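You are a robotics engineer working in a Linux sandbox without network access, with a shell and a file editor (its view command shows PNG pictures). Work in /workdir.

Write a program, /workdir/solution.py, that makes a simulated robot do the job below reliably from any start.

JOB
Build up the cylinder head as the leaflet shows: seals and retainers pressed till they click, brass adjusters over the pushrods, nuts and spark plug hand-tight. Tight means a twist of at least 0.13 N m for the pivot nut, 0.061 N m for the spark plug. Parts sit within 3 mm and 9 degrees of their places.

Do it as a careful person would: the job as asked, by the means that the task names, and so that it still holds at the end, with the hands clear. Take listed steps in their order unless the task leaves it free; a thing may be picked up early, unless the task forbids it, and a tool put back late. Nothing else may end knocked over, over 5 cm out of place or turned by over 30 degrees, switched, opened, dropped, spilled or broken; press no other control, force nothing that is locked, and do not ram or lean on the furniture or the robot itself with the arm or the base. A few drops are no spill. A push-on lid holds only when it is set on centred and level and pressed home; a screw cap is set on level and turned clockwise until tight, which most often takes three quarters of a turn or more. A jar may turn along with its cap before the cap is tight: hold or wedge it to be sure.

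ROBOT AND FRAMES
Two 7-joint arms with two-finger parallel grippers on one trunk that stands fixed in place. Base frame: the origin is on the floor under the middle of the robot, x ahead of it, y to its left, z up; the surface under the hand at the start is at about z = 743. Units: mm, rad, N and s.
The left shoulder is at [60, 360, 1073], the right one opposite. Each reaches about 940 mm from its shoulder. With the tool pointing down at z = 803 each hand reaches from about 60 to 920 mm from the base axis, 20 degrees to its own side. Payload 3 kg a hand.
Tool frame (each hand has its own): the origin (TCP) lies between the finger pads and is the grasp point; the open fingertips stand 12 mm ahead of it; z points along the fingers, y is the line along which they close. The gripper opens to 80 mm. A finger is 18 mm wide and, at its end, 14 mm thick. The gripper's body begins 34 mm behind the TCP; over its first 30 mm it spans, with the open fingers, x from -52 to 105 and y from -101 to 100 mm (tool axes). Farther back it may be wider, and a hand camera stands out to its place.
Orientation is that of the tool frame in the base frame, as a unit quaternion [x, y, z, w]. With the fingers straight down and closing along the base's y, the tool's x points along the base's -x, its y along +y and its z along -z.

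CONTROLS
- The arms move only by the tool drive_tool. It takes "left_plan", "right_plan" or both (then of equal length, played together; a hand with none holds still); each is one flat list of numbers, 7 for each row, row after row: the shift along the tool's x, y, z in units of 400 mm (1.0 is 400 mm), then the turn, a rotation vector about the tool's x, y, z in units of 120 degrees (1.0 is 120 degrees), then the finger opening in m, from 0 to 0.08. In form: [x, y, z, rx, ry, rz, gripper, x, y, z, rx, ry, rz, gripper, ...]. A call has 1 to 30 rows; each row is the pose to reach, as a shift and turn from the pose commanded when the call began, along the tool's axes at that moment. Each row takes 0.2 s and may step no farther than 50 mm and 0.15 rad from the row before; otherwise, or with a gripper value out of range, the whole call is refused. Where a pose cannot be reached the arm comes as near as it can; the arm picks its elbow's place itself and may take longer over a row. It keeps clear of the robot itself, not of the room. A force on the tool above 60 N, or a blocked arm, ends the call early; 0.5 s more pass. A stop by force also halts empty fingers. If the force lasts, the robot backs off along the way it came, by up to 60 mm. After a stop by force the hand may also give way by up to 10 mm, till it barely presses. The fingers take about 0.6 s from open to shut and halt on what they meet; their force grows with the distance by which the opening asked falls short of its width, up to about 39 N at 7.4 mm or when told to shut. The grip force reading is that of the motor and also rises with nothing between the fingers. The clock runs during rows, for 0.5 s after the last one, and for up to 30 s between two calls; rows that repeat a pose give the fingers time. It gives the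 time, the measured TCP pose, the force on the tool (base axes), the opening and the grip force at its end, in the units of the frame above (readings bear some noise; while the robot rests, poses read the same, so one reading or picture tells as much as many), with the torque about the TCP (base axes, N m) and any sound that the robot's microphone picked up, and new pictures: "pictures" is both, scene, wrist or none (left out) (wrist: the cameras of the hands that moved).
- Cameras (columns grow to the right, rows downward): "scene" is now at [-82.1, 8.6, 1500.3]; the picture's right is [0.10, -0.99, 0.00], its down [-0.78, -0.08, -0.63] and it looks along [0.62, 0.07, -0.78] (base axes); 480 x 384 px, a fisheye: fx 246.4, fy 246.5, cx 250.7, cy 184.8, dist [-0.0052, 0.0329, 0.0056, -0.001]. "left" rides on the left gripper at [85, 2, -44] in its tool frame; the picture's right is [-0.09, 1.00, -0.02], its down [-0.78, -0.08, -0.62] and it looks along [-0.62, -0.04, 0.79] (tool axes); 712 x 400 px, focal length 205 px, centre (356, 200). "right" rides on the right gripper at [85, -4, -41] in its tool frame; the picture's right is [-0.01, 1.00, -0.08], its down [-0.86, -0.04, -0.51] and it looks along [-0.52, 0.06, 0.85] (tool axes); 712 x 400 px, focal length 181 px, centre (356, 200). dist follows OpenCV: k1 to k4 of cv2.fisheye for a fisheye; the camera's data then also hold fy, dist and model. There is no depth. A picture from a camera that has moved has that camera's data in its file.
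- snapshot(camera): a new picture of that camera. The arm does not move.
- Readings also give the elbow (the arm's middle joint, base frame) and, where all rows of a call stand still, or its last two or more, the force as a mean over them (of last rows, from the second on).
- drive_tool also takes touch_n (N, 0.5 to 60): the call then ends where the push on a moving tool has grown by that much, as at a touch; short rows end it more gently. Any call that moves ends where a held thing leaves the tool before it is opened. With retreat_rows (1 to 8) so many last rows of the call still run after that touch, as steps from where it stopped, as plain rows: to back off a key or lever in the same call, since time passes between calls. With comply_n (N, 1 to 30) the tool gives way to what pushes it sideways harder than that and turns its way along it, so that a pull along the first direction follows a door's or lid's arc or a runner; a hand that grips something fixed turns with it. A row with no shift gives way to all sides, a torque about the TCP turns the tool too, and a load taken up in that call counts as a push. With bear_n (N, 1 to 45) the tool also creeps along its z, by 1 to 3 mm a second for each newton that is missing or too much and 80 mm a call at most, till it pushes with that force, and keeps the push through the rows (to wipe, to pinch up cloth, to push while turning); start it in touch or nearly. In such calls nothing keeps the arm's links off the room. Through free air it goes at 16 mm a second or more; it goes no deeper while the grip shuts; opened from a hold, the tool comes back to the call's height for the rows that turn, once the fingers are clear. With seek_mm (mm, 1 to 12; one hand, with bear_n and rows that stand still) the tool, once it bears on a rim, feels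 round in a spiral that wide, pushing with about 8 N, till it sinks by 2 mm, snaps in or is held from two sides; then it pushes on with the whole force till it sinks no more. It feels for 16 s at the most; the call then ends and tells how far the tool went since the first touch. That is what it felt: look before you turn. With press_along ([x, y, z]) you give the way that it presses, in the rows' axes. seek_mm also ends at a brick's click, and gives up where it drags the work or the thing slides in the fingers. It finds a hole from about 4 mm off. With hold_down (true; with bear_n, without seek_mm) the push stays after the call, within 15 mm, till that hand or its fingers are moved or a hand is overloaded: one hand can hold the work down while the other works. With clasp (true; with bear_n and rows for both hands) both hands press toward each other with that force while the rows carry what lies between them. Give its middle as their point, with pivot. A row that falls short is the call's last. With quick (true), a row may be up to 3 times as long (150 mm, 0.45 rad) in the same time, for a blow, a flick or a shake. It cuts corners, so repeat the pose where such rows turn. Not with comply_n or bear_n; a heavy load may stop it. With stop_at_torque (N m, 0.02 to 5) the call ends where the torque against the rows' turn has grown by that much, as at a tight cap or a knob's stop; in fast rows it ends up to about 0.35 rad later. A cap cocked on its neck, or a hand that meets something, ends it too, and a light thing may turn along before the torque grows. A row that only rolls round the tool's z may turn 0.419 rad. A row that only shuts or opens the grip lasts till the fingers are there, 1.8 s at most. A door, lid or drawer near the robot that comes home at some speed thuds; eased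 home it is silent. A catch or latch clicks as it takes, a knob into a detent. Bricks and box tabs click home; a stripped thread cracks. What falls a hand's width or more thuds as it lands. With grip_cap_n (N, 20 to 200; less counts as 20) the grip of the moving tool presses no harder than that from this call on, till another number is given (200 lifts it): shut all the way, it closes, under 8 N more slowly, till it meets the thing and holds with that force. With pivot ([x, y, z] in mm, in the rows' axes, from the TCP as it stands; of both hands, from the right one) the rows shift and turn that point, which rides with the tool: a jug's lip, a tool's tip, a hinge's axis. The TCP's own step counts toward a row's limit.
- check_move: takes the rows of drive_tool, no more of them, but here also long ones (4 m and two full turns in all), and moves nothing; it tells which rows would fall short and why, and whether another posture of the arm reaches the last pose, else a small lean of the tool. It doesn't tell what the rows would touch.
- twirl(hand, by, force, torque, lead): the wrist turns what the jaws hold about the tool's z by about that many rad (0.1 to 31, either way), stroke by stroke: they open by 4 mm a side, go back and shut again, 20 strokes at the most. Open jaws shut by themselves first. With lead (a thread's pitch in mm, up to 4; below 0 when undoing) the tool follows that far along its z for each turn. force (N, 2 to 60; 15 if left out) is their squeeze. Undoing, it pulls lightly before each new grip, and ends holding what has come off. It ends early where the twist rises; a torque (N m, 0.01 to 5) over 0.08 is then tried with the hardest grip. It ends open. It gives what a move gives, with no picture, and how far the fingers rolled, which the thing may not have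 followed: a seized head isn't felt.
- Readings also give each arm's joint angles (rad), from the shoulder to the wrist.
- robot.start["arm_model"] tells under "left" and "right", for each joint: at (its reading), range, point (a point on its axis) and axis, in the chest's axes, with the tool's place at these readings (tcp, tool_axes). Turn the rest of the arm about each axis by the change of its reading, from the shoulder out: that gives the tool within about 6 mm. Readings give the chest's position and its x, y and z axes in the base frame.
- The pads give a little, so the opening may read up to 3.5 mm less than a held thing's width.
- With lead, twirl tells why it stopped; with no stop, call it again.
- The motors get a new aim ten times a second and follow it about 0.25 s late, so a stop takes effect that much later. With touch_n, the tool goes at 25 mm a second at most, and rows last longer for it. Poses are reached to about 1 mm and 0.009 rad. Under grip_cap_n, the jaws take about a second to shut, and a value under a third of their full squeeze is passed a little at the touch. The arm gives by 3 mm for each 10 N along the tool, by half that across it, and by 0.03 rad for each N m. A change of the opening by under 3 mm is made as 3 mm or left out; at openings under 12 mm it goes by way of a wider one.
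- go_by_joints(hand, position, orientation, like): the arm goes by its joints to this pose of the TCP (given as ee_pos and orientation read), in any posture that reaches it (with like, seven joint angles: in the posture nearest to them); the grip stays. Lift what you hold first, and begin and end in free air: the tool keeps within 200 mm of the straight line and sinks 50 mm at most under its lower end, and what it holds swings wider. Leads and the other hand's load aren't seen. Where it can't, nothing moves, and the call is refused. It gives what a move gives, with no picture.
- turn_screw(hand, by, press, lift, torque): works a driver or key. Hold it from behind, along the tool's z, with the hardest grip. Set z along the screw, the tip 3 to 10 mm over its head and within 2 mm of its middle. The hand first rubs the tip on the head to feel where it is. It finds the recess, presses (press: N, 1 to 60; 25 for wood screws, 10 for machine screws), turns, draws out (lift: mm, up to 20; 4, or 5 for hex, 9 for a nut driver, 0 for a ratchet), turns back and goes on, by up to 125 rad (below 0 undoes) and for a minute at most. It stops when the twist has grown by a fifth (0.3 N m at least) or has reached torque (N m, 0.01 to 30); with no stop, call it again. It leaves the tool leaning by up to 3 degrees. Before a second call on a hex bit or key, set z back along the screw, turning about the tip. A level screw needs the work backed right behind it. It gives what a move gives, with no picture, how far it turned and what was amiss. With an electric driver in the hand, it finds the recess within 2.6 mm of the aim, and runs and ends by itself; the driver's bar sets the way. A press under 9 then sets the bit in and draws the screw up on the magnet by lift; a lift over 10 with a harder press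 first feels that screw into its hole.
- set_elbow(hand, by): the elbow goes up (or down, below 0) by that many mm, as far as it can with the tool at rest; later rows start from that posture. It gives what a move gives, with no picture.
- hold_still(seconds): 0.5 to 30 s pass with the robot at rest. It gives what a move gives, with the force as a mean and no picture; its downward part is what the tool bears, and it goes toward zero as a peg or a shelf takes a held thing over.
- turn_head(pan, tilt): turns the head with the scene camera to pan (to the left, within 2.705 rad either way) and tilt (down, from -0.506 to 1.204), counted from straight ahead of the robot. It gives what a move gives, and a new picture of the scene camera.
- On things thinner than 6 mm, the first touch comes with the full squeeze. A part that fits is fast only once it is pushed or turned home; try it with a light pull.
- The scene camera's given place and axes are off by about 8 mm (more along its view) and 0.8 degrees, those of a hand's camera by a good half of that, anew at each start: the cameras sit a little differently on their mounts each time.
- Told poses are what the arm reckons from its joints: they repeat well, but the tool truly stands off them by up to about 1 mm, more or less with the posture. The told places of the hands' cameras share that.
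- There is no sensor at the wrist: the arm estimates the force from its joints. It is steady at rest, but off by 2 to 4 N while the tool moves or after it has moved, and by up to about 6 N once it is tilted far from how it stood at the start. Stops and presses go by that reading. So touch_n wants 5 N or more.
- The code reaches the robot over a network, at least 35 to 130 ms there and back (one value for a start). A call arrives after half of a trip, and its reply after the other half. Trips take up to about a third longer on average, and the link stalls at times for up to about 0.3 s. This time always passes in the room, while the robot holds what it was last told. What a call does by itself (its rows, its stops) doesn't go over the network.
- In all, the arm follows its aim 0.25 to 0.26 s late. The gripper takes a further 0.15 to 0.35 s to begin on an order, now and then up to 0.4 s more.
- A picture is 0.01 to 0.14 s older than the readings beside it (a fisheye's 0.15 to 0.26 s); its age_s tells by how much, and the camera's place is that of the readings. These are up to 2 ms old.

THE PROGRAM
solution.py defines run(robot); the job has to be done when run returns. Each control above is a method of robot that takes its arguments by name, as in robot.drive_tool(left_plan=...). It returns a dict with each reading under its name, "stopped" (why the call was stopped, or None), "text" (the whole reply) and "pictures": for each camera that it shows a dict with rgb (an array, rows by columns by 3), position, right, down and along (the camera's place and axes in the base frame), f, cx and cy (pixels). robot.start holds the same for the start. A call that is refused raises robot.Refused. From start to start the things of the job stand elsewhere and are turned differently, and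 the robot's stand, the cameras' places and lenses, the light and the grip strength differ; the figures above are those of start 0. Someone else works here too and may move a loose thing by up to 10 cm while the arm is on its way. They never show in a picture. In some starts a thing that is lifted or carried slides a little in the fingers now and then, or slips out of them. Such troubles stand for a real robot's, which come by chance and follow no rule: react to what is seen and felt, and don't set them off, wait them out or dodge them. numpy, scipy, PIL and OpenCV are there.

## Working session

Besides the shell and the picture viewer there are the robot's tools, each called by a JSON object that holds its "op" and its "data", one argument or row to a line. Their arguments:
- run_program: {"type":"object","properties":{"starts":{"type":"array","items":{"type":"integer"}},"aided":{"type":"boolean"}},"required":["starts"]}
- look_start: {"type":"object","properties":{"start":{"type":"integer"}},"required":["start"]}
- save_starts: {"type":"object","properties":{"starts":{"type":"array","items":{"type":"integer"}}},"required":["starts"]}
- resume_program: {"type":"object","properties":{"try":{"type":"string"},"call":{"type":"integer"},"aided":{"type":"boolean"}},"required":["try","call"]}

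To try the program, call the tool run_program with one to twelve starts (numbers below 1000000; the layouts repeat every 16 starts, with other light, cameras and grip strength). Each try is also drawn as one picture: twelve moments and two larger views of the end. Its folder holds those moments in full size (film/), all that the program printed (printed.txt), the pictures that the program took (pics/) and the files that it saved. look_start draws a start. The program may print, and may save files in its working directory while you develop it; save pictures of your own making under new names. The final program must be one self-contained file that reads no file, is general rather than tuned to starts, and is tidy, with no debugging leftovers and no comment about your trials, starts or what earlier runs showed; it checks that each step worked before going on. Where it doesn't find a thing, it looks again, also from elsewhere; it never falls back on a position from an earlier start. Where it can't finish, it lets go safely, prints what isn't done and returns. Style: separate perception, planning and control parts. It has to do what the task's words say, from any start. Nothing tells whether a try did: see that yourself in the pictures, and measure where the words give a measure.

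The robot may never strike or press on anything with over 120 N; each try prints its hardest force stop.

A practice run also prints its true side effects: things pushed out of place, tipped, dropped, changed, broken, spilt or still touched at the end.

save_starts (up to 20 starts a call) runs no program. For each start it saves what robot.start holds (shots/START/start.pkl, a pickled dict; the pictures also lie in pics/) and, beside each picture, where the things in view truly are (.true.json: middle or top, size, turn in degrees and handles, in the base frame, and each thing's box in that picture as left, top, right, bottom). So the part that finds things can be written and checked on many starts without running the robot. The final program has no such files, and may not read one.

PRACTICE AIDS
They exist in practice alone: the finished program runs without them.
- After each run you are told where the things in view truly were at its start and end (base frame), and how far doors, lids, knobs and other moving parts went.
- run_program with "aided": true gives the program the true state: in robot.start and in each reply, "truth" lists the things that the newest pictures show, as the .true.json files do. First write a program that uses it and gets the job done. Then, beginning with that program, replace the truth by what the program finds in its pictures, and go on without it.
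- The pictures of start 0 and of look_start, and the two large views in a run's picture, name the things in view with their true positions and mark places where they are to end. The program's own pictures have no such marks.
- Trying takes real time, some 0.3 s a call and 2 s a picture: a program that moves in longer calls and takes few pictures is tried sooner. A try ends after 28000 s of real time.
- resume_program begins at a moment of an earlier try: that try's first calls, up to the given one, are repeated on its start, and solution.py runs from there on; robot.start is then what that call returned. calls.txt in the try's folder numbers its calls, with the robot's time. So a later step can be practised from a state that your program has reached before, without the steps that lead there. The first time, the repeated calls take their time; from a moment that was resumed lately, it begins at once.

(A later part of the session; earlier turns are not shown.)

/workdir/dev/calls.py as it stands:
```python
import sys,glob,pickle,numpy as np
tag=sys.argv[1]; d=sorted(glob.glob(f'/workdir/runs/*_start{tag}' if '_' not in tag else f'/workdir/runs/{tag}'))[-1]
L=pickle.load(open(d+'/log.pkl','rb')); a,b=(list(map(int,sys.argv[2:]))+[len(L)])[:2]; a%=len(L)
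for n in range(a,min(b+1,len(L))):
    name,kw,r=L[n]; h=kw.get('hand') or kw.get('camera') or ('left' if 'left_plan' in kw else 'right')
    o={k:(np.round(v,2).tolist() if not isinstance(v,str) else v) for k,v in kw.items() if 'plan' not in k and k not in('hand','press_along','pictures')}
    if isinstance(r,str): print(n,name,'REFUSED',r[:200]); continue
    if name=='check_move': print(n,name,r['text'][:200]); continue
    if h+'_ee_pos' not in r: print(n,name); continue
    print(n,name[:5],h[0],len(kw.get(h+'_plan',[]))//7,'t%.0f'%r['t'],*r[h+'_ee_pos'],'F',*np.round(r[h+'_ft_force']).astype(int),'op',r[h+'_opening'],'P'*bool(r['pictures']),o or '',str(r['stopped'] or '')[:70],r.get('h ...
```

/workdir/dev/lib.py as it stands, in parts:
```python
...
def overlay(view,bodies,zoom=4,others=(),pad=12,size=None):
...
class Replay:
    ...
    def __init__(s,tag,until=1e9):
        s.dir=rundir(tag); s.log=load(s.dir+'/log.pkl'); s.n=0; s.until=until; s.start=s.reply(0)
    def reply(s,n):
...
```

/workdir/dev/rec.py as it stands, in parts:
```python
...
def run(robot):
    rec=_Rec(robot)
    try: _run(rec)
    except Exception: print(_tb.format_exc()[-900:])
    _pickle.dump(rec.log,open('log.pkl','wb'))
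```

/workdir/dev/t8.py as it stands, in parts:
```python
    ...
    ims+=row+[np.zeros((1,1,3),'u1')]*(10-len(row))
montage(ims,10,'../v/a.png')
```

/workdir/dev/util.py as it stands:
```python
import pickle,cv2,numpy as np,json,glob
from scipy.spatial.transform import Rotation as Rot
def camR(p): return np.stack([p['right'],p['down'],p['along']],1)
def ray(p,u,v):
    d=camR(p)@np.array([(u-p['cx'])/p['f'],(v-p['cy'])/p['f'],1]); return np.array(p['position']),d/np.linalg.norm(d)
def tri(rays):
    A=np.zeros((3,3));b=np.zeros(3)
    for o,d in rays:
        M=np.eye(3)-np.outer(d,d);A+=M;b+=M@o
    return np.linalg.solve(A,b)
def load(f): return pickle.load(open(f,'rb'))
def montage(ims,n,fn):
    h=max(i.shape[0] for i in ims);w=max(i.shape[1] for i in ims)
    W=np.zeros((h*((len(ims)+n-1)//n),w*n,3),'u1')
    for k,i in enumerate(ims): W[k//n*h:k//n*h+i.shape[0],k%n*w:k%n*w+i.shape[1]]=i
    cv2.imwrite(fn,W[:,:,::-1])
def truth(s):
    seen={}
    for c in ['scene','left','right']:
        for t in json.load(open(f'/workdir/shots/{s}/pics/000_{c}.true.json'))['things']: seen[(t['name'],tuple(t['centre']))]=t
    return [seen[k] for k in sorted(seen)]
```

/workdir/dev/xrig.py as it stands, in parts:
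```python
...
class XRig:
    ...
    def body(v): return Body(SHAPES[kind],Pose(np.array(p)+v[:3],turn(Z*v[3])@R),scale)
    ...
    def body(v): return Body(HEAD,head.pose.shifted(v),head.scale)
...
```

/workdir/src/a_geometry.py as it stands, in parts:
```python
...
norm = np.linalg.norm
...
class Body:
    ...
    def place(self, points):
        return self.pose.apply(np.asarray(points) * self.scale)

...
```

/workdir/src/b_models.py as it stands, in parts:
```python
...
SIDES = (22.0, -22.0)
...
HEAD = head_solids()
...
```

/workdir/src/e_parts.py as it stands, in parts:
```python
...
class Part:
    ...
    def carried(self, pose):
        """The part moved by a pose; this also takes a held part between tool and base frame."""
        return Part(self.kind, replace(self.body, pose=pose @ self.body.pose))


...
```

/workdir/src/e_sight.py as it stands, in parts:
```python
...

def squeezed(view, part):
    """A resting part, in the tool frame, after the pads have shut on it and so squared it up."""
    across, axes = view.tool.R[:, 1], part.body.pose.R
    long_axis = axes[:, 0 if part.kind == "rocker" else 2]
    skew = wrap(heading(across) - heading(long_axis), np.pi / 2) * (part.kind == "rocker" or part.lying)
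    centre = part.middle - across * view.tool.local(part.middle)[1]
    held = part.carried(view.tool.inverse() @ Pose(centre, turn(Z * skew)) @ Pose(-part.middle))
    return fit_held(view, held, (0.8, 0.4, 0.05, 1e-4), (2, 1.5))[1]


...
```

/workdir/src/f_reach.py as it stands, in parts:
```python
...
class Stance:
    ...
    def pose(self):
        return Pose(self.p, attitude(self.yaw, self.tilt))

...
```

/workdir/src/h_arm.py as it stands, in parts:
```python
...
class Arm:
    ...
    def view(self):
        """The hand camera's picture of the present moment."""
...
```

{"op": "run_program", "data": {
  "starts": [8,12],
  "aided": true
}}

```text
start 8: the program ran to its end; ended at 383 s after 138 calls; force stops 1, the hardest at 62 N; side effects: none; picture: runs/013_start8/film.png
truly, at the start (base frame, mm): valve spring middle [679.0, 241.0, 750.0], turned -150.0 degrees; pushrod middle [769.0, -224.0, 784.0], turned 91.0 degrees; rocker arm middle [570.0, 185.0, 746.0], turned -14.0 degrees; valve spring middle [542.0, 294.0, 750.0], turned -80.0 degrees; pushrod middle [770.0, -272.0, 784.0], turned 91.0 degrees; rocker arm middle [580.0, -298.0, 746.0], turned -150.0 degrees; stem seal middle [607.0, -211.0, 742.0], turned -115.0 degrees; spring retainer middle [515.0, 78.0, 741.0], turned -88.0 degrees; pivot nut middle [581.0, -63.0, 743.0], turned 30.0 degrees; stem seal middle [807.0, -316.0, 742.0], turned 13.0 degrees; spring retainer middle [877.0, 277.0, 741.0], turned 174.0 degrees; pivot nut middle [623.0, 216.0, 743.0], turned -104.0 degrees; spark plug middle [692.0, -264.0, 747.0], turned -163.0 degrees; leaflet middle [974.0, -45.0, 868.0], turned -93.0 degrees
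truly, at the end (base frame, mm): valve spring middle [679.0, 241.0, 750.0], turned -150.0 degrees; pushrod middle [769.0, -224.0, 784.0], turned 91.0 degrees; rocker arm middle [570.0, 185.0, 746.0], turned -14.0 degrees; valve spring middle [542.0, 294.0, 750.0], turned -80.0 degrees; pushrod middle [770.0, -272.0, 784.0], turned 91.0 degrees; rocker arm middle [580.0, -298.0, 746.0], turned -150.0 degrees; stem seal middle [699.0, 18.0, 825.0], turned -113.0 degrees; spring retainer middle [515.0, 78.0, 741.0], turned -88.0 degrees; pivot nut middle [581.0, -63.0, 743.0], turned 30.0 degrees; stem seal middle [700.0, -24.0, 825.0], turned 14.0 degrees; spring retainer middle [877.0, 277.0, 741.0], turned 174.0 degrees; pivot nut middle [623.0, 216.0, 743.0], turned -104.0 degrees; spark plug middle [692.0, -264.0, 747.0], turned -163.0 degrees; leaflet middle [974.0, -45.0, 868.0], turned -93.0 degrees
seal: a move fell short (None); trying again
seal: a move fell short (None); trying again
seal: a move fell short (None); trying again
seal: a move fell short (None); trying again
seal: a move fell short (None); trying again
Stopped: the seal could not be fitted
Not done: seal, spring, spring, retainer, retainer, pushrod, pushrod, rocker, rocker, nut, nut, plug

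start 12: the program ran to its end; ended at 339 s after 154 calls; force stops 0; side effects: none; picture: runs/013_start12/film.png
truly, at the start (base frame, mm): valve spring middle [567.0, 314.0, 747.0], turned 8.0 degrees; pushrod middle [778.0, -191.0, 784.0], turned 86.0 degrees; rocker arm middle [599.0, 3.0, 742.0], turned -74.0 degrees; valve spring middle [549.0, 115.0, 747.0], turned -170.0 degrees; pushrod middle [774.0, -243.0, 784.0], turned 86.0 degrees; rocker arm middle [626.0, -221.0, 742.0], turned -86.0 degrees; stem seal middle [719.0, 263.0, 738.0], turned 167.0 degrees; spring retainer middle [533.0, -258.0, 737.0], turned -56.0 degrees; pivot nut middle [600.0, 123.0, 739.0], turned 150.0 degrees; stem seal middle [594.0, 211.0, 738.0], turned -60.0 degrees; spring retainer middle [792.0, 403.0, 737.0], turned 117.0 degrees; pivot nut middle [764.0, -353.0, 739.0], turned -60.0 degrees; spark plug middle [518.0, -132.0, 743.0], turned -178.0 degrees
truly, at the end (base frame, mm): valve spring middle [567.0, 314.0, 747.0], turned 8.0 degrees; pushrod middle [778.0, -191.0, 784.0], turned 86.0 degrees; rocker arm middle [599.0, 3.0, 742.0], turned -74.0 degrees; valve spring middle [549.0, 115.0, 747.0], turned -170.0 degrees; pushrod middle [774.0, -243.0, 784.0], turned 86.0 degrees; rocker arm middle [626.0, -221.0, 742.0], turned -86.0 degrees; stem seal middle [729.0, 56.0, 829.0], turned 165.0 degrees; spring retainer middle [533.0, -258.0, 737.0], turned -56.0 degrees; pivot nut middle [600.0, 123.0, 739.0], turned 150.0 degrees; stem seal middle [725.0, 9.0, 829.0], turned -47.0 degrees; spring retainer middle [792.0, 403.0, 737.0], turned 117.0 degrees; pivot nut middle [764.0, -353.0, 739.0], turned -60.0 degrees; spark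 plug middle [518.0, -132.0, 743.0], turned -178.0 degrees
seal: it did not click; trying again
seal: a move fell short (None); trying again
seal: it did not click; trying again
seal: a move fell short (None); trying again
seal: it did not click; trying again
seal: a move fell short (None); trying again
seal: it did not click; trying again
seal: a move fell short (None); trying again
seal: a move fell short (None); trying again
Stopped: the seal could not be fitted
Not done: seal, spring, spring, retainer, retainer, pushrod, pushrod, rocker, rocker, nut, nut, plug
```

```bash
cd /workdir; python3 dev/calls.py 12 21 58; echo; python3 dev/calls.py 8 21 62
```

```text
21 drive l 3 t78 726.8 54.7 883.4 F -1 -1 1 op 12.2 P {'touch_n': 7.0}   
22 drive l 3 t79 727.4 55.2 881.1 F 0 -1 0 op 12.2  {'touch_n': 7.0}   
23 drive l 16 t83 727.6 55.1 841.1 F 0 0 2 op 12.2  {'touch_n': 7.0} stopped in row 16 (left hand): the force on the tool changed by as muc  
24 drive l 8 t85 728.2 54.6 840.9 F -2 2 12 op 12.2  {'bear_n': 12}   
25 drive l 2 t86 728.2 54.6 841.0 F -1 1 8 op 12.2     
26 drive l 8 t88 728.2 54.8 840.8 F -7 3 22 op 12.2  {'bear_n': 22}   
27 drive l 2 t89 728.3 54.6 840.9 F -2 1 14 op 12.2     
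28 drive l 8 t91 728.2 55.0 839.6 F -12 6 34 op 12.2  {'bear_n': 34}  snap 
29 drive l 2 t92 728.3 55.0 839.5 F -3 2 17 op 12.2     
30 drive l 2 t94 727.9 54.9 837.5 F -2 2 15 op 20.9     
31 drive l 6 t96 727.7 54.4 900.0 F -1 0 -1 op 21.2 P    
32 check_move every row is in reach
33 drive l 14 t100 592.6 210.9 799.0 F 2 1 2 op 31.3 P    
34 drive l 11 t103 593.8 210.5 749.8 F -1 0 3 op 31.3 P {'touch_n': 7.0}   
35 drive l 2 t104 593.8 210.5 749.1 F 0 0 3 op 12.4 P    
36 drive l 20 t109 724.1 8.5 895.8 F -1 1 0 op 12.4 P    
37 drive l 3 t110 724.1 8.6 883.7 F 2 0 2 op 12.4 P {'touch_n': 7.0}   
38 drive l 3 t111 724.3 8.6 881.7 F 2 0 0 op 12.4  {'touch_n': 7.0}   
39 drive l 16 t114 723.6 9.2 864.6 F 1 -2 2 op 12.4  {'touch_n': 7.0} stopped in row 9 (left hand): the force on the tool changed by as much  
40 drive l 8 t120 725.3 8.2 841.3 F 2 0 3 op 12.4  {'bear_n': 10, 'seek_mm': 2.5} stopped in row 8 (left hand): it sank and bears again, or is held from  
41 drive l 2 t122 725.4 8.2 841.3 F 2 -1 3 op 12.4  {'touch_n': 7.0} stopped in row 2 (left hand): the force on the tool changed by as much  
42 drive l 8 t124 725.6 8.3 841.2 F -2 1 11 op 12.4  {'bear_n': 12}   
43 drive l 2 t125 725.6 8.3 841.3 F -1 0 6 op 12.4     
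44 drive l 8 t127 725.6 8.3 841.1 F -7 4 21 op 12.4  {'bear_n': 22}   
45 drive l 2 t128 725.6 8.3 841.2 F -3 2 12 op 12.4     
46 drive l 8 t130 725.6 8.3 841.0 F -15 7 34 op 12.4  {'bear_n': 34}   
47 drive l 2 t131 725.6 8.3 841.2 F -7 2 18 op 12.4     
48 drive l 8 t133 727.1 8.1 837.6 F -19 8 45 op 12.6  {'bear_n': 45}   
49 drive l 2 t134 727.1 8.1 837.7 F -8 3 24 op 12.6     
50 drive l 8 t136 727.1 8.0 837.6 F -18 8 45 op 12.6  {'bear_n': 45}   
51 drive l 2 t137 727.1 8.1 837.8 F -7 3 23 op 12.6     
52 drive l 18 t142 603.7 201.7 752.7 F 0 1 0 op 12.4     
53 drive l 7 t144 605.5 201.2 764.1 F 0 -1 2 op 12.4     
54 drive l 8 t146 605.4 200.9 745.7 F 0 0 2 op 12.4  {'touch_n': 7.0} stopped in row 8 (left hand): the force on the tool changed by as much  
55 drive l 1 t147 605.5 201.8 748.0 F 1 1 1 op 12.4  {'touch_n': 7.0}   
56 drive l 2 t148 605.1 200.8 747.7 F 1 2 2 op 24.5     
57 drive l 4 t149 606.0 200.8 790.2 F 0 0 -1 op 24.5     
58 check_move every row is in reach

21 drive r 3 t73 698.6 18.9 874.3 F -2 -1 -1 op 10.6  {'touch_n': 7.0}   
22 drive r 14 t76 698.7 18.6 849.3 F 0 0 -1 op 10.6  {'touch_n': 7.0} stopped in row 11 (right hand): the force on the tool changed by as mu  
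23 drive r 8 t81 699.7 18.9 837.6 F -2 -1 2 op 10.6  {'bear_n': 10, 'seek_mm': 2.5} stopped in row 8 (right hand): it sank and bears again, or is held fro  
24 drive r 2 t82 699.6 18.9 837.7 F -2 0 -1 op 10.6  {'touch_n': 7.0} stopped in row 2 (right hand): the force on the tool changed by as muc  
25 drive r 8 t85 699.9 18.6 837.5 F -6 -4 13 op 10.6  {'bear_n': 12}   
26 drive r 2 t86 699.9 18.7 837.6 F -4 -5 9 op 10.6     
27 drive r 8 t88 699.9 18.7 837.5 F -10 -8 23 op 10.6  {'bear_n': 22}   
28 drive r 2 t89 699.9 18.7 837.6 F -6 -5 13 op 10.6     
29 drive r 8 t91 699.9 18.8 837.3 F -16 -12 35 op 10.6  {'bear_n': 34}   
30 drive r 2 t92 699.9 18.7 837.5 F -8 -7 18 op 10.6     
31 drive r 8 t94 699.5 18.6 836.5 F -21 -14 46 op 10.6  {'bear_n': 45}  snap 
32 drive r 2 t95 699.5 18.5 836.4 F -12 -8 25 op 10.6     
33 drive r 2 t97 700.2 19.0 834.0 F 0 -2 1 op 19.5   stopped in row 2 (right hand): the force on the tool passed its limit   
34 drive r 6 t99 700.0 19.3 897.7 F 0 -1 -1 op 19.5 P    
35 check_move every row is in reach
36 drive r 17 t104 807.4 -315.0 803.2 F 0 0 -1 op 30.4 P    
37 drive r 11 t107 805.9 -316.2 753.7 F 0 -2 0 op 30.4 P {'touch_n': 7.0}   
38 drive r 2 t108 805.6 -316.3 752.7 F -2 0 0 op 10.9 P    
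39 drive r 18 t112 699.1 -23.0 886.5 F -1 0 0 op 10.9 P    
40 drive r 3 t114 699.2 -22.9 875.3 F 0 0 1 op 10.9 P {'touch_n': 7.0}   
41 drive r 3 t115 699.4 -24.1 872.9 F 0 -1 0 op 10.9  {'touch_n': 7.0}   
42 drive r 14 t117 699.3 -23.8 857.3 F -2 2 0 op 10.9  {'touch_n': 7.0} stopped in row 8 (right hand): the force on the tool changed by as muc  
43 drive r 8 t122 697.4 -24.0 836.1 F 0 0 1 op 10.9  {'bear_n': 10, 'seek_mm': 2.5} stopped in row 8 (right hand): it sank and bears again, or is held fro  
44 drive r 2 t124 697.8 -23.7 836.1 F -1 0 0 op 10.9  {'touch_n': 7.0} stopped in row 2 (right hand): the force on the tool changed by as muc  
45 drive r 8 t126 697.9 -23.4 836.1 F -5 -4 12 op 10.9  {'bear_n': 12}   
46 drive r 2 t127 697.8 -23.6 836.1 F -3 -2 9 op 10.9     
47 drive r 8 t129 697.8 -23.5 836.0 F -9 -5 22 op 10.9  {'bear_n': 22}   
48 drive r 2 t130 697.9 -23.5 836.1 F -5 -2 10 op 10.9     
49 drive r 8 t132 697.8 -23.4 835.9 F -16 -10 34 op 10.9  {'bear_n': 34}   
50 drive r 2 t133 697.8 -23.4 836.0 F -8 -6 18 op 10.9     
51 drive r 8 t136 697.3 -23.8 834.6 F -22 -13 47 op 10.9  {'bear_n': 45}  snap 
52 drive r 2 t137 697.3 -23.7 834.7 F -11 -7 22 op 10.9     
53 drive r 2 t139 697.7 -22.9 833.7 F -9 -3 19 op 19.5     
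54 drive r 6 t141 697.4 -23.4 886.9 F -1 0 -2 op 19.8 P    
55 drive r 16 t145 538.9 -305.1 983.0 F -1 -1 0 op 80.0 P    
56 drive r 9 t147 779.5 -330.6 1053.3 F 0 0 0 op 80.0 P    
57 drive r 15 t151 756.3 -124.2 1052.8 F 0 -2 0 op 80.0 P    
58 drive r 9 t153 625.5 -93.7 983.0 F -1 -1 -1 op 80.0 P    
59 drive r 9 t156 545.1 -44.8 982.9 F -1 0 -1 op 80.0 P    
60 drive r 8 t158 632.8 66.4 982.3 F -2 0 0 op 80.0 P    
61 drive r 23 t163 330.3 -540.4 1108.7 F 0 0 -1 op 80.0     
62 drive l 11 t166 529.3 294.0 982.4 F -1 -1 0 op 80.0 P    
```

```bash
cd /workdir; python3 dev/calls.py 12 59 154 | grep -E "bear|stopped|snap" | cut -c1-110; python3 - <<'E'
import pickle
L=pickle.load(open('/workdir/runs/013_start12/log.pkl','rb'))
print(L[40][2]['text'][:1500]); print(L[39][2]['stopped']); print(L[48][2]['text'][:600])
for n in (19,20,21,31,33,34,35,36,37):
    r=L[n][2]; print(n,r['left_ee_pos'],r['left_gripper_force'],[(t['centre'],t['tilt'],t['foot_top_z']) for t in r.get('truth',[]) if 'seal' in t['name']])
print(L[37][2]['truth'][0])
E
```

```text
65 drive l 16 t163 723.9 8.3 874.2 F 0 0 2 op 12.4  {'touch_n': 7.0} stopped in row 5 (left hand): the force o
66 drive l 8 t170 728.4 8.4 837.4 F 0 0 3 op 12.2  {'bear_n': 10, 'seek_mm': 2.5} stopped in row 8 (left hand)
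67 drive l 1 t171 728.4 8.3 837.4 F 0 1 3 op 12.2  {'touch_n': 7.0} stopped in row 1 (left hand): the force on
68 drive l 8 t173 728.5 8.3 837.4 F -4 4 12 op 12.4  {'bear_n': 12}   
70 drive l 8 t176 728.5 8.4 837.5 F -9 6 22 op 12.4  {'bear_n': 22}   
72 drive l 8 t180 728.5 8.3 837.4 F -14 8 34 op 12.4  {'bear_n': 34}   
74 drive l 8 t183 728.6 8.3 837.4 F -20 12 46 op 12.4  {'bear_n': 45}   
76 drive l 8 t186 728.6 8.3 837.4 F -20 10 45 op 12.4  {'bear_n': 45}   
80 drive l 8 t196 603.6 200.8 745.3 F 0 1 2 op 12.2  {'touch_n': 7.0} stopped in row 8 (left hand): the force 
91 drive l 16 t214 726.5 8.9 861.4 F -1 0 1 op 12.2  {'touch_n': 7.0} stopped in row 9 (left hand): the force 
92 drive l 8 t222 728.2 7.9 838.3 F -1 2 3 op 12.2  {'bear_n': 10, 'seek_mm': 2.5} stopped in row 8 (left hand
93 drive l 2 t224 728.1 8.0 838.3 F 0 1 2 op 12.2  {'touch_n': 7.0} stopped in row 2 (left hand): the force on
94 drive l 8 t226 728.2 7.9 838.2 F -5 4 12 op 12.2  {'bear_n': 12}   
96 drive l 8 t229 728.2 7.8 838.1 F -10 6 22 op 12.2  {'bear_n': 22}   
98 drive l 8 t232 728.2 7.9 838.0 F -18 9 34 op 12.2  {'bear_n': 34}   
100 drive l 8 t235 728.4 8.1 837.5 F -22 11 45 op 12.2  {'bear_n': 45}   
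102 drive l 8 t238 728.4 8.1 837.5 F -23 12 45 op 12.4  {'bear_n': 45}   
106 drive l 8 t248 607.4 201.3 745.3 F 2 -1 2 op 12.4  {'touch_n': 7.0} stopped in row 8 (left hand): the forc
117 drive l 16 t267 725.7 8.1 861.6 F 0 0 1 op 12.2  {'touch_n': 7.0} stopped in row 9 (left hand): the force 
118 drive l 8 t270 726.2 8.3 838.8 F -2 -1 3 op 12.2  {'bear_n': 10, 'seek_mm': 2.5} stopped in row 8 (left ha
119 drive l 2 t271 726.5 8.1 838.8 F -2 0 2 op 12.2  {'touch_n': 7.0} stopped in row 2 (left hand): the force 
120 drive l 8 t274 726.7 8.1 838.7 F -7 3 12 op 12.2  {'bear_n': 12}   
122 drive l 8 t277 726.7 8.0 838.6 F -12 7 22 op 12.2  {'bear_n': 22}   
124 drive l 8 t280 726.7 8.0 838.4 F -15 8 33 op 12.2  {'bear_n': 34}   
126 drive l 8 t283 727.1 8.2 837.5 F -21 11 47 op 12.4  {'bear_n': 45}   
128 drive l 8 t286 727.1 8.2 837.5 F -20 10 45 op 12.4  {'bear_n': 45}   
132 drive l 8 t296 607.1 200.7 745.7 F 0 0 2 op 12.4  {'touch_n': 7.0} stopped in row 8 (left hand): the force
144 drive l 8 t319 725.9 8.3 839.5 F 7 0 12 op 12.2  {'bear_n': 12}   
146 drive l 8 t322 726.0 8.2 839.3 F 2 2 22 op 12.2  {'bear_n': 22}   
148 drive l 8 t325 726.3 8.4 839.2 F -4 6 33 op 12.2  {'bear_n': 34}   
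150 drive l 8 t328 726.0 8.5 837.7 F -8 8 45 op 12.4  {'bear_n': 45}  snap 
t: 120.5
left_ee_pos: [725.3, 8.2, 841.3]
left_orientation: [0.037, 0.999, -0.001, -0.001]
left_ft_force: [2.0, -0.1, 3.0]
left_mean force: [3.43, -0.45, 8.25]
left_torque: [0.2, 0.34, 0.11]
left_opening: 12.4
left_gripper_force: 29.9
left_joint angles: [0.578, 0.927, -0.133, 1.251, 0.131, 0.972, 0.349]
left_elbow: [318.9, 204.0, 1197.1]
right_ee_pos: [329.8, -540.5, 1108.7]
right_orientation: [0.001, 1.0, 0.0, 0.001]
right_ft_force: [0.4, 2.0, -1.1]
right_mean force: [0.5, 2.02, -1.48]
right_torque: [-0.25, -0.07, 0.07]
right_opening: 80.1
right_gripper_force: 0.1
right_joint angles: [0.304, -1.005, -0.695, 2.604, -0.576, 1.44, -0.031]
right_elbow: [-146.0, -480.1, 1296.0]
left joints allow a turn about the tool's z of: [4.363, -1.92]
the left tool went since the first touch: [0.6, -0.4, 0.0]
chest position: [0.2, -0.1, 1072.8]
chest axes: [[1.0, 0.0, 0.0], [0.0, 1.0, 0.0], [0.0, 0.0, 1.0]]
head pan, tilt: [-0.251, 0.899]
stopped in row 8 (left hand): it sank and bears again, or is held from two sides; the commanded pose is now the measured one
stopped in row 9 (left hand): the force on the tool changed by as much as was asked; the commanded pose now lies on the row's line, as far along as the tool got
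t: 133.1
left_ee_pos: [727.1, 8.1, 837.6]
left_orientation: [0.038, 0.999, 0.001, 0.004]
left_ft_force: [-18.6, 8.3, 45.4]
left_mean force: [-17.19, 8.36, 41.22]
left_torque: [0.5, 0.3, 0.25]
left_opening: 12.6
left_gripper_force: 30.4
left_joint angles: [0.576, 0.942, -0.131, 1.236, 0.124, 0.967, 0.354]
left_elbow: [320.9, 204.0, 1193.0]
right_ee_pos: [328.4, -540.4, 1109.1]
right_orientation: [0.001, 1.0, 0.0, 0.002]
right_ft_force: [1.2, 2.0, -0.6]
right_mean force: [1.21, 2.0, -0.58]
right_torque: [-0.25, 0.05, 0.09]
right_opening: 80.1
right_gripper_force: 0.0
right_joint angles: [0.304, 
19 [719.2, 262.0, 748.8] 29.8 [([719.0, 263.0, 738.0], 0, [732.0, 744.0]), ([594.0, 211.0, 738.0], 0, [732.0, 744.0])]
20 [727.0, 54.8, 895.0] 30.2 [([728.0, 56.0, 885.0], 0, [879.0, 890.0]), ([594.0, 211.0, 738.0], 0, [732.0, 744.0])]
21 [726.8, 54.7, 883.4] 30.5 [([727.0, 56.0, 873.0], 0, [867.0, 879.0]), ([594.0, 211.0, 738.0], 0, [732.0, 744.0])]
31 [727.7, 54.4, 900.0] 0.0 [([729.0, 56.0, 829.0], 0, [823.0, 835.0]), ([594.0, 211.0, 738.0], 0, [732.0, 744.0])]
33 [592.6, 210.9, 799.0] 0.1 [([729.0, 56.0, 829.0], 0, [823.0, 835.0]), ([594.0, 211.0, 738.0], 0, [732.0, 744.0])]
34 [593.8, 210.5, 749.8] 0.0 [([729.0, 56.0, 829.0], 0, [823.0, 835.0]), ([594.0, 211.0, 738.0], 0, [732.0, 744.0])]
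35 [593.8, 210.5, 749.1] 30.5 [([729.0, 56.0, 829.0], 0, [823.0, 835.0]), ([594.0, 211.0, 738.0], 0, [732.0, 744.0])]
36 [724.1, 8.5, 895.8] 30.4 [([729.0, 56.0, 829.0], 0, [823.0, 835.0]), ([724.0, 9.0, 885.0], 0, [879.0, 891.0])]
37 [724.1, 8.6, 883.7] 30.2 [([729.0, 56.0, 829.0], 0, [823.0, 835.0]), ([724.0, 9.0, 873.0], 0, [867.0, 879.0])]
{'name': 'valve spring', 'centre': [567.0, 314.0, 747.0], 'size': [23.0, 23.0, 29.0], 'yaw': 8.0, 'tilt': 0, 'foot_top_z': [732.0, 761.0]}
```

```bash
cd /workdir/dev; cat > r1.py <<'E'
from lib import *
ims=[]
def spy(name,fn):
    old=globals()[name]
    def new(*a,**k):
        r=old(*a,**k); fn(r,*a,**k); return r
    globals()[name]=new
def tr(p):
    T=R.log[R.n][2].get('truth',[]); t=min(T,key=lambda t:norm(np.subtract(t['centre'],p))) if T else None
    return t and (t['centre'],t['foot_top_z'])
def on_refit(r,views,body,prior,reaches,others=()):
    if R.n<16: return
    if body.solids is HEAD: print(R.n,'head',round(r[0],2),r[1].pose.p-body.pose.p,[r[1].place([-26,y,3.1]).round(1) for y in SIDES]); ims.append(overlay(views[0],[r[1]],others=others,size=600))
    else: print(R.n,' part',len(views),round(r[0],2),r[1].pose.p,tr(r[1].pose.p)); ims.append(overlay(views[-1],[r[1]],size=300))
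def on_sq(r,view,part):
    b=r.carried(view.tool).body; print(R.n,' held',r.body.pose.p,b.pose.p); ims.append(overlay(view,[b],size=300))
spy('refit',on_refit); spy('squeezed',on_sq)
R=Replay(sys.argv[1],int(sys.argv[2]))
try: run(R)
except R.End as e: print('end',e)
montage([i for i in ims if max(i.shape)<400],6,'../v/a.png'); montage([i for i in ims if max(i.shape)>400],2,'../v/b.png')
E
python3 r1.py 8 42; python3 r1.py 12 39
```

```text
[ WARN:0@2.781] global loadsave.cpp:275 findDecoder imread_('/workdir/runs/013_start8/pics/002_left.png'): can't open/read file: check file path/integrity
Traceback (most recent call last):
  File "/workdir/dev/r1.py", line 19, in <module>
    try: run(R)
         ~~~^^^
  File "/workdir/src/j_job.py", line 227, in run
    fitter.build()
    ~~~~~~~~~~~~^^
  File "/workdir/src/j_job.py", line 32, in build
    self.crew.survey([kind for kind, _ in self.todo])
    ~~~~~~~~~~~~~~~~^^^^^^^^^^^^^^^^^^^^^^^^^^^^^^^^^
  File "/workdir/src/i_crew.py", line 92, in survey
    views += self.tour(guess)
             ~~~~~~~~~^^^^^^^
  File "/workdir/src/i_crew.py", line 75, in tour
    views.append(self.look(stances[0], 80))
                 ~~~~~~~~~^^^^^^^^^^^^^^^^
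  File "/workdir/src/i_crew.py", line 48, in look
    self.travel(stance, opening, picture=True)
    ~~~~~~~~~~~^^^^^^^^^^^^^^^^^^^^^^^^^^^^^^^
  File "/workdir/src/i_crew.py", line 45, in travel
    arm.go(*way, opening=opening, picture=picture)
    ~~~~~~^^^^^^^^^^^^^^^^^^^^^^^^^^^^^^^^^^^^^^^^
  File "/workdir/src/h_arm.py", line 104, in go
    stopped = self.drive(self.rows_along(way, stride) + [way[-1]] * picture, opening, picture)
  File "/workdir/src/h_arm.py", line 91, in drive
    self.reply = self.robot.drive_tool(**self.plan_for(batch), pictures=pictures, **options)
                 ~~~~~~~~~~~~~~~~~~~~~^^^^^^^^^^^^^^^^^^^^^^^^^^^^^^^^^^^^^^^^^^^^^^^^^^^^^^
  File "/workdir/dev/lib.py", line 72, in call
    return s.reply(s.n)
           ~~~~~~~^^^^^
  File "/workdir/dev/lib.py", line 67, in reply
    return {**r,'pictures':{c:{**p,'rgb':cv2.imread(f'{s.dir}/pics/{n:03d}_{c}.png')[:,:,::-1]} for c,p in r['pictures'].items()}}
                                         ~~~~~~~~~~~~~~~~~~~~~~~~~~~~~~~~~~~~~~~~~~~^^^^^^^^^^
TypeError: 'NoneType' object is not subscriptable
[ WARN:0@2.490] global loadsave.cpp:275 findDecoder imread_('/workdir/runs/013_start12/pics/002_left.png'): can't open/read file: check file path/integrity
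Traceback (most recent call last):
  File "/workdir/dev/r1.py", line 19, in <module>
    try: run(R)
         ~~~^^^
  File "/workdir/src/j_job.py", line 227, in run
    fitter.build()
    ~~~~~~~~~~~~^^
  File "/workdir/src/j_job.py", line 32, in build
    self.crew.survey([kind for kind, _ in self.todo])
    ~~~~~~~~~~~~~~~~^^^^^^^^^^^^^^^^^^^^^^^^^^^^^^^^^
  File "/workdir/src/i_crew.py", line 92, in survey
    views += self.tour(guess)
             ~~~~~~~~~^^^^^^^
  File "/workdir/src/i_crew.py", line 75, in tour
    views.append(self.look(stances[0], 80))
                 ~~~~~~~~~^^^^^^^^^^^^^^^^
  File "/workdir/src/i_crew.py", line 48, in look
    self.travel(stance, opening, picture=True)
    ~~~~~~~~~~~^^^^^^^^^^^^^^^^^^^^^^^^^^^^^^^
  File "/workdir/src/i_crew.py", line 45, in travel
    arm.go(*way, opening=opening, picture=picture)
    ~~~~~~^^^^^^^^^^^^^^^^^^^^^^^^^^^^^^^^^^^^^^^^
  File "/workdir/src/h_arm.py", line 104, in go
    stopped = self.drive(self.rows_along(way, stride) + [way[-1]] * picture, opening, picture)
  File "/workdir/src/h_arm.py", line 91, in drive
    self.reply = self.robot.drive_tool(**self.plan_for(batch), pictures=pictures, **options)
                 ~~~~~~~~~~~~~~~~~~~~~^^^^^^^^^^^^^^^^^^^^^^^^^^^^^^^^^^^^^^^^^^^^^^^^^^^^^^
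  File "/workdir/dev/lib.py", line 72, in call
    return s.reply(s.n)
           ~~~~~~~^^^^^
  File "/workdir/dev/lib.py", line 67, in reply
    return {**r,'pictures':{c:{**p,'rgb':cv2.imread(f'{s.dir}/pics/{n:03d}_{c}.png')[:,:,::-1]} for c,p in r['pictures'].items()}}
                                         ~~~~~~~~~~~~~~~~~~~~~~~~~~~~~~~~~~~~~~~~~~~^^^^^^^^^^
TypeError: 'NoneType' object is not subscriptable
```

```bash
cd /workdir/dev; ls ../runs/013_start8/pics/*.png | xargs -n1 basename | tr '\n' ' '; python3 - <<'E'
import pickle
L=pickle.load(open('/workdir/runs/013_start8/log.pkl','rb'))
print([(n,*r['pictures']) for n,(a,b,r) in enumerate(L) if r['pictures']], len(L))
E
```

```text
000_left.png 000_right.png 000_scene.png 003_left.png 004_left.png 006_left.png 007_left.png 009_left.png 010_left.png 013_right.png 014_right.png 016_right.png 017_right.png 019_right.png 020_right.png 023_right.png 024_right.png 026_right.png 027_right.png 029_right.png 047_right.png 050_right.png 051_right.png 053_right.png 054_right.png 056_right.png 073_right.png 074_right.png 076_right.png 077_right.png 078_right.png 080_right.png 081_right.png 084_left.png 085_left.png 086_left.png 088_left.png 089_left.png 090_left.png 091_left.png 093_left.png 094_left.png 095_left.png 096_left.png 098_left.png 100_right.png 102_right.png 103_right.png 104_right.png 105_right.png 107_right.png 108_right.png 109_right.png 110_right.png 112_right.png 113_right.png 114_right.png 117_left.png 118_left.png 119_left.png 120_left.png 121_left.png 123_left.png 124_left.png 125_left.png 126_left.png 127_left.png 129_left.png 130_left.png 132_right.png 133_right.png 135_right.png 136_right.png 137_right.png 138_right.png 139_right.png 141_right.png 142_right.png 143_right.png 144_right.png 145_right.png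 148_left.png 149_left.png 150_left.png 151_left.png 152_left.png 153_left.png 154_left.png 156_left.png 157_left.png 158_left.png 159_left.png 160_left.png 161_left.png 162_left.png 164_left.png 165_left.png 166_left.png 167_left.png 168_left.png 169_left.png 170_left.png 172_left.png 173_left.png 174_left.png [(0, 'scene', 'right', 'left'), (2, 'left'), (3, 'left'), (4, 'left'), (5, 'left'), (6, 'left'), (7, 'left'), (9, 'right'), (10, 'right'), (11, 'right'), (12, 'right'), (13, 'right'), (14, 'right'), (16, 'right'), (17, 'right'), (18, 'right'), (19, 'right'), (20, 'right'), (34, 'right'), (36, 'right'), (37, 'right'), (38, 'right'), (39, 'right'), (40, 'right'), (54, 'right'), (55, 'right'), (56, 'right'), (57, 'right'), (58, 'right'), (59, 'right'), (60, 'right'), (62, 'left'), (63, 'left'), (64, 'left'), (65, 'left'), (66, 'left'), (67, 'left'), (68, 'left'), (69, 'left'), (70, 'left'), (71, 'left'), (72, 'left'), (73, 'left'), (75, 'right'), (76, 'right'), (77, 'right'), (78, 'right'), (79, 'right'), (80, 'right'), (81, 'right'), (82, 'right'), (83, 'right'), (84, 'right'), (85, 'right'), (86, 'right'), (88, 'left'), (89, 'left'), (90, 'left'), (91, 'left'), (92, 'left'), (93, 'left'), (94, 'left'), (95, 'left'), (96, 'left'), (97, 'left'), (98, 'left'), (99, 'left'), (101, 'right'), (102, 'right'), (103, 'right'), (104, 'right'), (105, 'right'), (106, 'right'), (107, 'right'), (108, 'right'), (109, 'right'), (110, 'right'), (111, 'right'), (112, 'right'), (114, 'left'), (115, 'left'), (116, 'left'), (117, 'left'), (118, 'left'), (119, 'left'), (120, 'left'), (121, 'left'), (122, 'left'), (123, 'left'), (124, 'left'), (125, 'left'), (126, 'left'), (127, 'left'), (128, 'left'), (129, 'left'), (130, 'left'), (131, 'left'), (132, 'left'), (133, 'left'), (134, 'left'),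 (135, 'left'), (136, 'left'), (137, 'left')] 139
```

```bash
cd /workdir/dev; python3 - <<'E'
s=open('lib.py').read()
s=s.replace("s.n=0; s.until=until;","s.n=0; s.until=until; s.files={(n,c):f for c in ('left','right','scene') for n,f in zip([n for n,e in enumerate(s.log) if not isinstance(e[2],str) and c in e[2]['pictures']],sorted(glob.glob(f'{s.dir}/pics/*_{c}.png')))};")
s=s.replace("cv2.imread(f'{s.dir}/pics/{n:03d}_{c}.png')","cv2.imread(s.files[n,c])")
s+='''
def replay(tag,until=1e9,**spies):
    R=Replay(tag,until); import types; M=types.ModuleType('old'); sys.modules['old']=M; G=M.__dict__; exec(compile(open(R.dir+'/solution.py').read(),R.dir+'/solution.py','exec'),G); R.G=G
    def spy(name,fn):
        own,_,attr=name.rpartition('__'); own=G[own] if own else M; old=getattr(own,attr)
        def new(*a,**k):
            r=old(*a,**k); fn(R,r,*a,**k); return r
        setattr(own,attr,new)
    for k,f in spies.items(): spy(k,f)
    try: G['_run'](R)
    except R.End as e: pass
    return R
def true_near(R,p,n=None):
    T=R.log[n or R.n][2].get('truth',[]); return min(T,key=lambda t:norm(np.subtract(t['centre'],p))) if T else None
'''
open('lib.py','w').write(s)
E
cat > r1.py <<'E'
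from lib import *
ims=[]
def tr(R,p):
    t=true_near(R,p); return t and (t['centre'],t['foot_top_z'])
def on_refit(R,r,views,body,prior,reaches,others=()):
    if R.n<16: return
    if body.solids is R.G['HEAD']: print(R.n,'head',round(r[0],2),r[1].pose.p-body.pose.p,[r[1].place([-26,y,3.1]).round(1) for y in SIDES]); ims.append(overlay(views[0],[r[1]],others=others,size=600))
    else: print(R.n,' part',len(views),round(r[0],2),r[1].pose.p,tr(R,r[1].pose.p)); ims.append(overlay(views[-1],[r[1]],size=200))
def on_sq(R,r,view,part):
    b=r.carried(view.tool).body; print(R.n,' held',r.body.pose.p,b.pose.p); ims.append(overlay(view,[b],size=200))
for t,n in ((8,42),(12,39)): replay(t,n,refit=on_refit,squeezed=on_sq)
montage([i for i in ims if max(i.shape)<400],6,'../v/a.png'); montage([i for i in ims if max(i.shape)>400],2,'../v/b.png')
E
python3 r1.py
```

```text
16  part 1 0.67 [ 607.236 -210.817  738.14 ] ([607.0, -211.0, 742.0], [737.0, 748.0])
17  part 2 0.69 [ 608.507 -210.608  736.538] ([607.0, -211.0, 742.0], [737.0, 748.0])
18  held [-1.083  0.075 16.982] [ 608.992 -211.148  736.534]
20 head 0.71 [ 0.223 -0.208 -0.31 ] [array([699.3,  18.7, 820.2]), array([700.1, -23.6, 820.2])]
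36  part 1 0.46 [ 805.315 -316.197  737.671] ([807.0, -316.0, 742.0], [737.0, 748.0])
37  part 2 0.4 [ 805.325 -316.106  737.622] ([807.0, -316.0, 742.0], [737.0, 748.0])
38  held [-0.292  0.153 15.143] [ 805.56  -316.008  737.622]
40 head 0.72 [-0.265 -0.243 -0.508] [array([698.9,  18.6, 820. ]), array([699.6, -23.6, 820. ])]
17  part 1 0.7 [719.276 262.214 732.93 ] ([719.0, 263.0, 738.0], [732.0, 744.0])
18  part 2 0.65 [719.895 262.121 732.566] ([719.0, 263.0, 738.0], [732.0, 744.0])
19  held [-0.987  0.194 16.271] [719.976 262.097 732.558]
21 head 0.68 [ 0.008  0.021 -0.464] [array([728.3,  55.1, 823.5]), array([724.8,   8.7, 823.5])]
33  part 1 0.67 [593.63  210.451 732.956] ([594.0, 211.0, 738.0], [732.0, 744.0])
34  part 2 0.66 [594.491 210.402 732.277] ([594.0, 211.0, 738.0], [732.0, 744.0])
35  held [-0.849  0.069 16.82 ] [594.574 210.415 732.269]
37 head 0.68 [-0.078  0.116 -0.16 ] [array([728.2,  55.2, 823.8]), array([724.7,   8.8, 823.8])]
```

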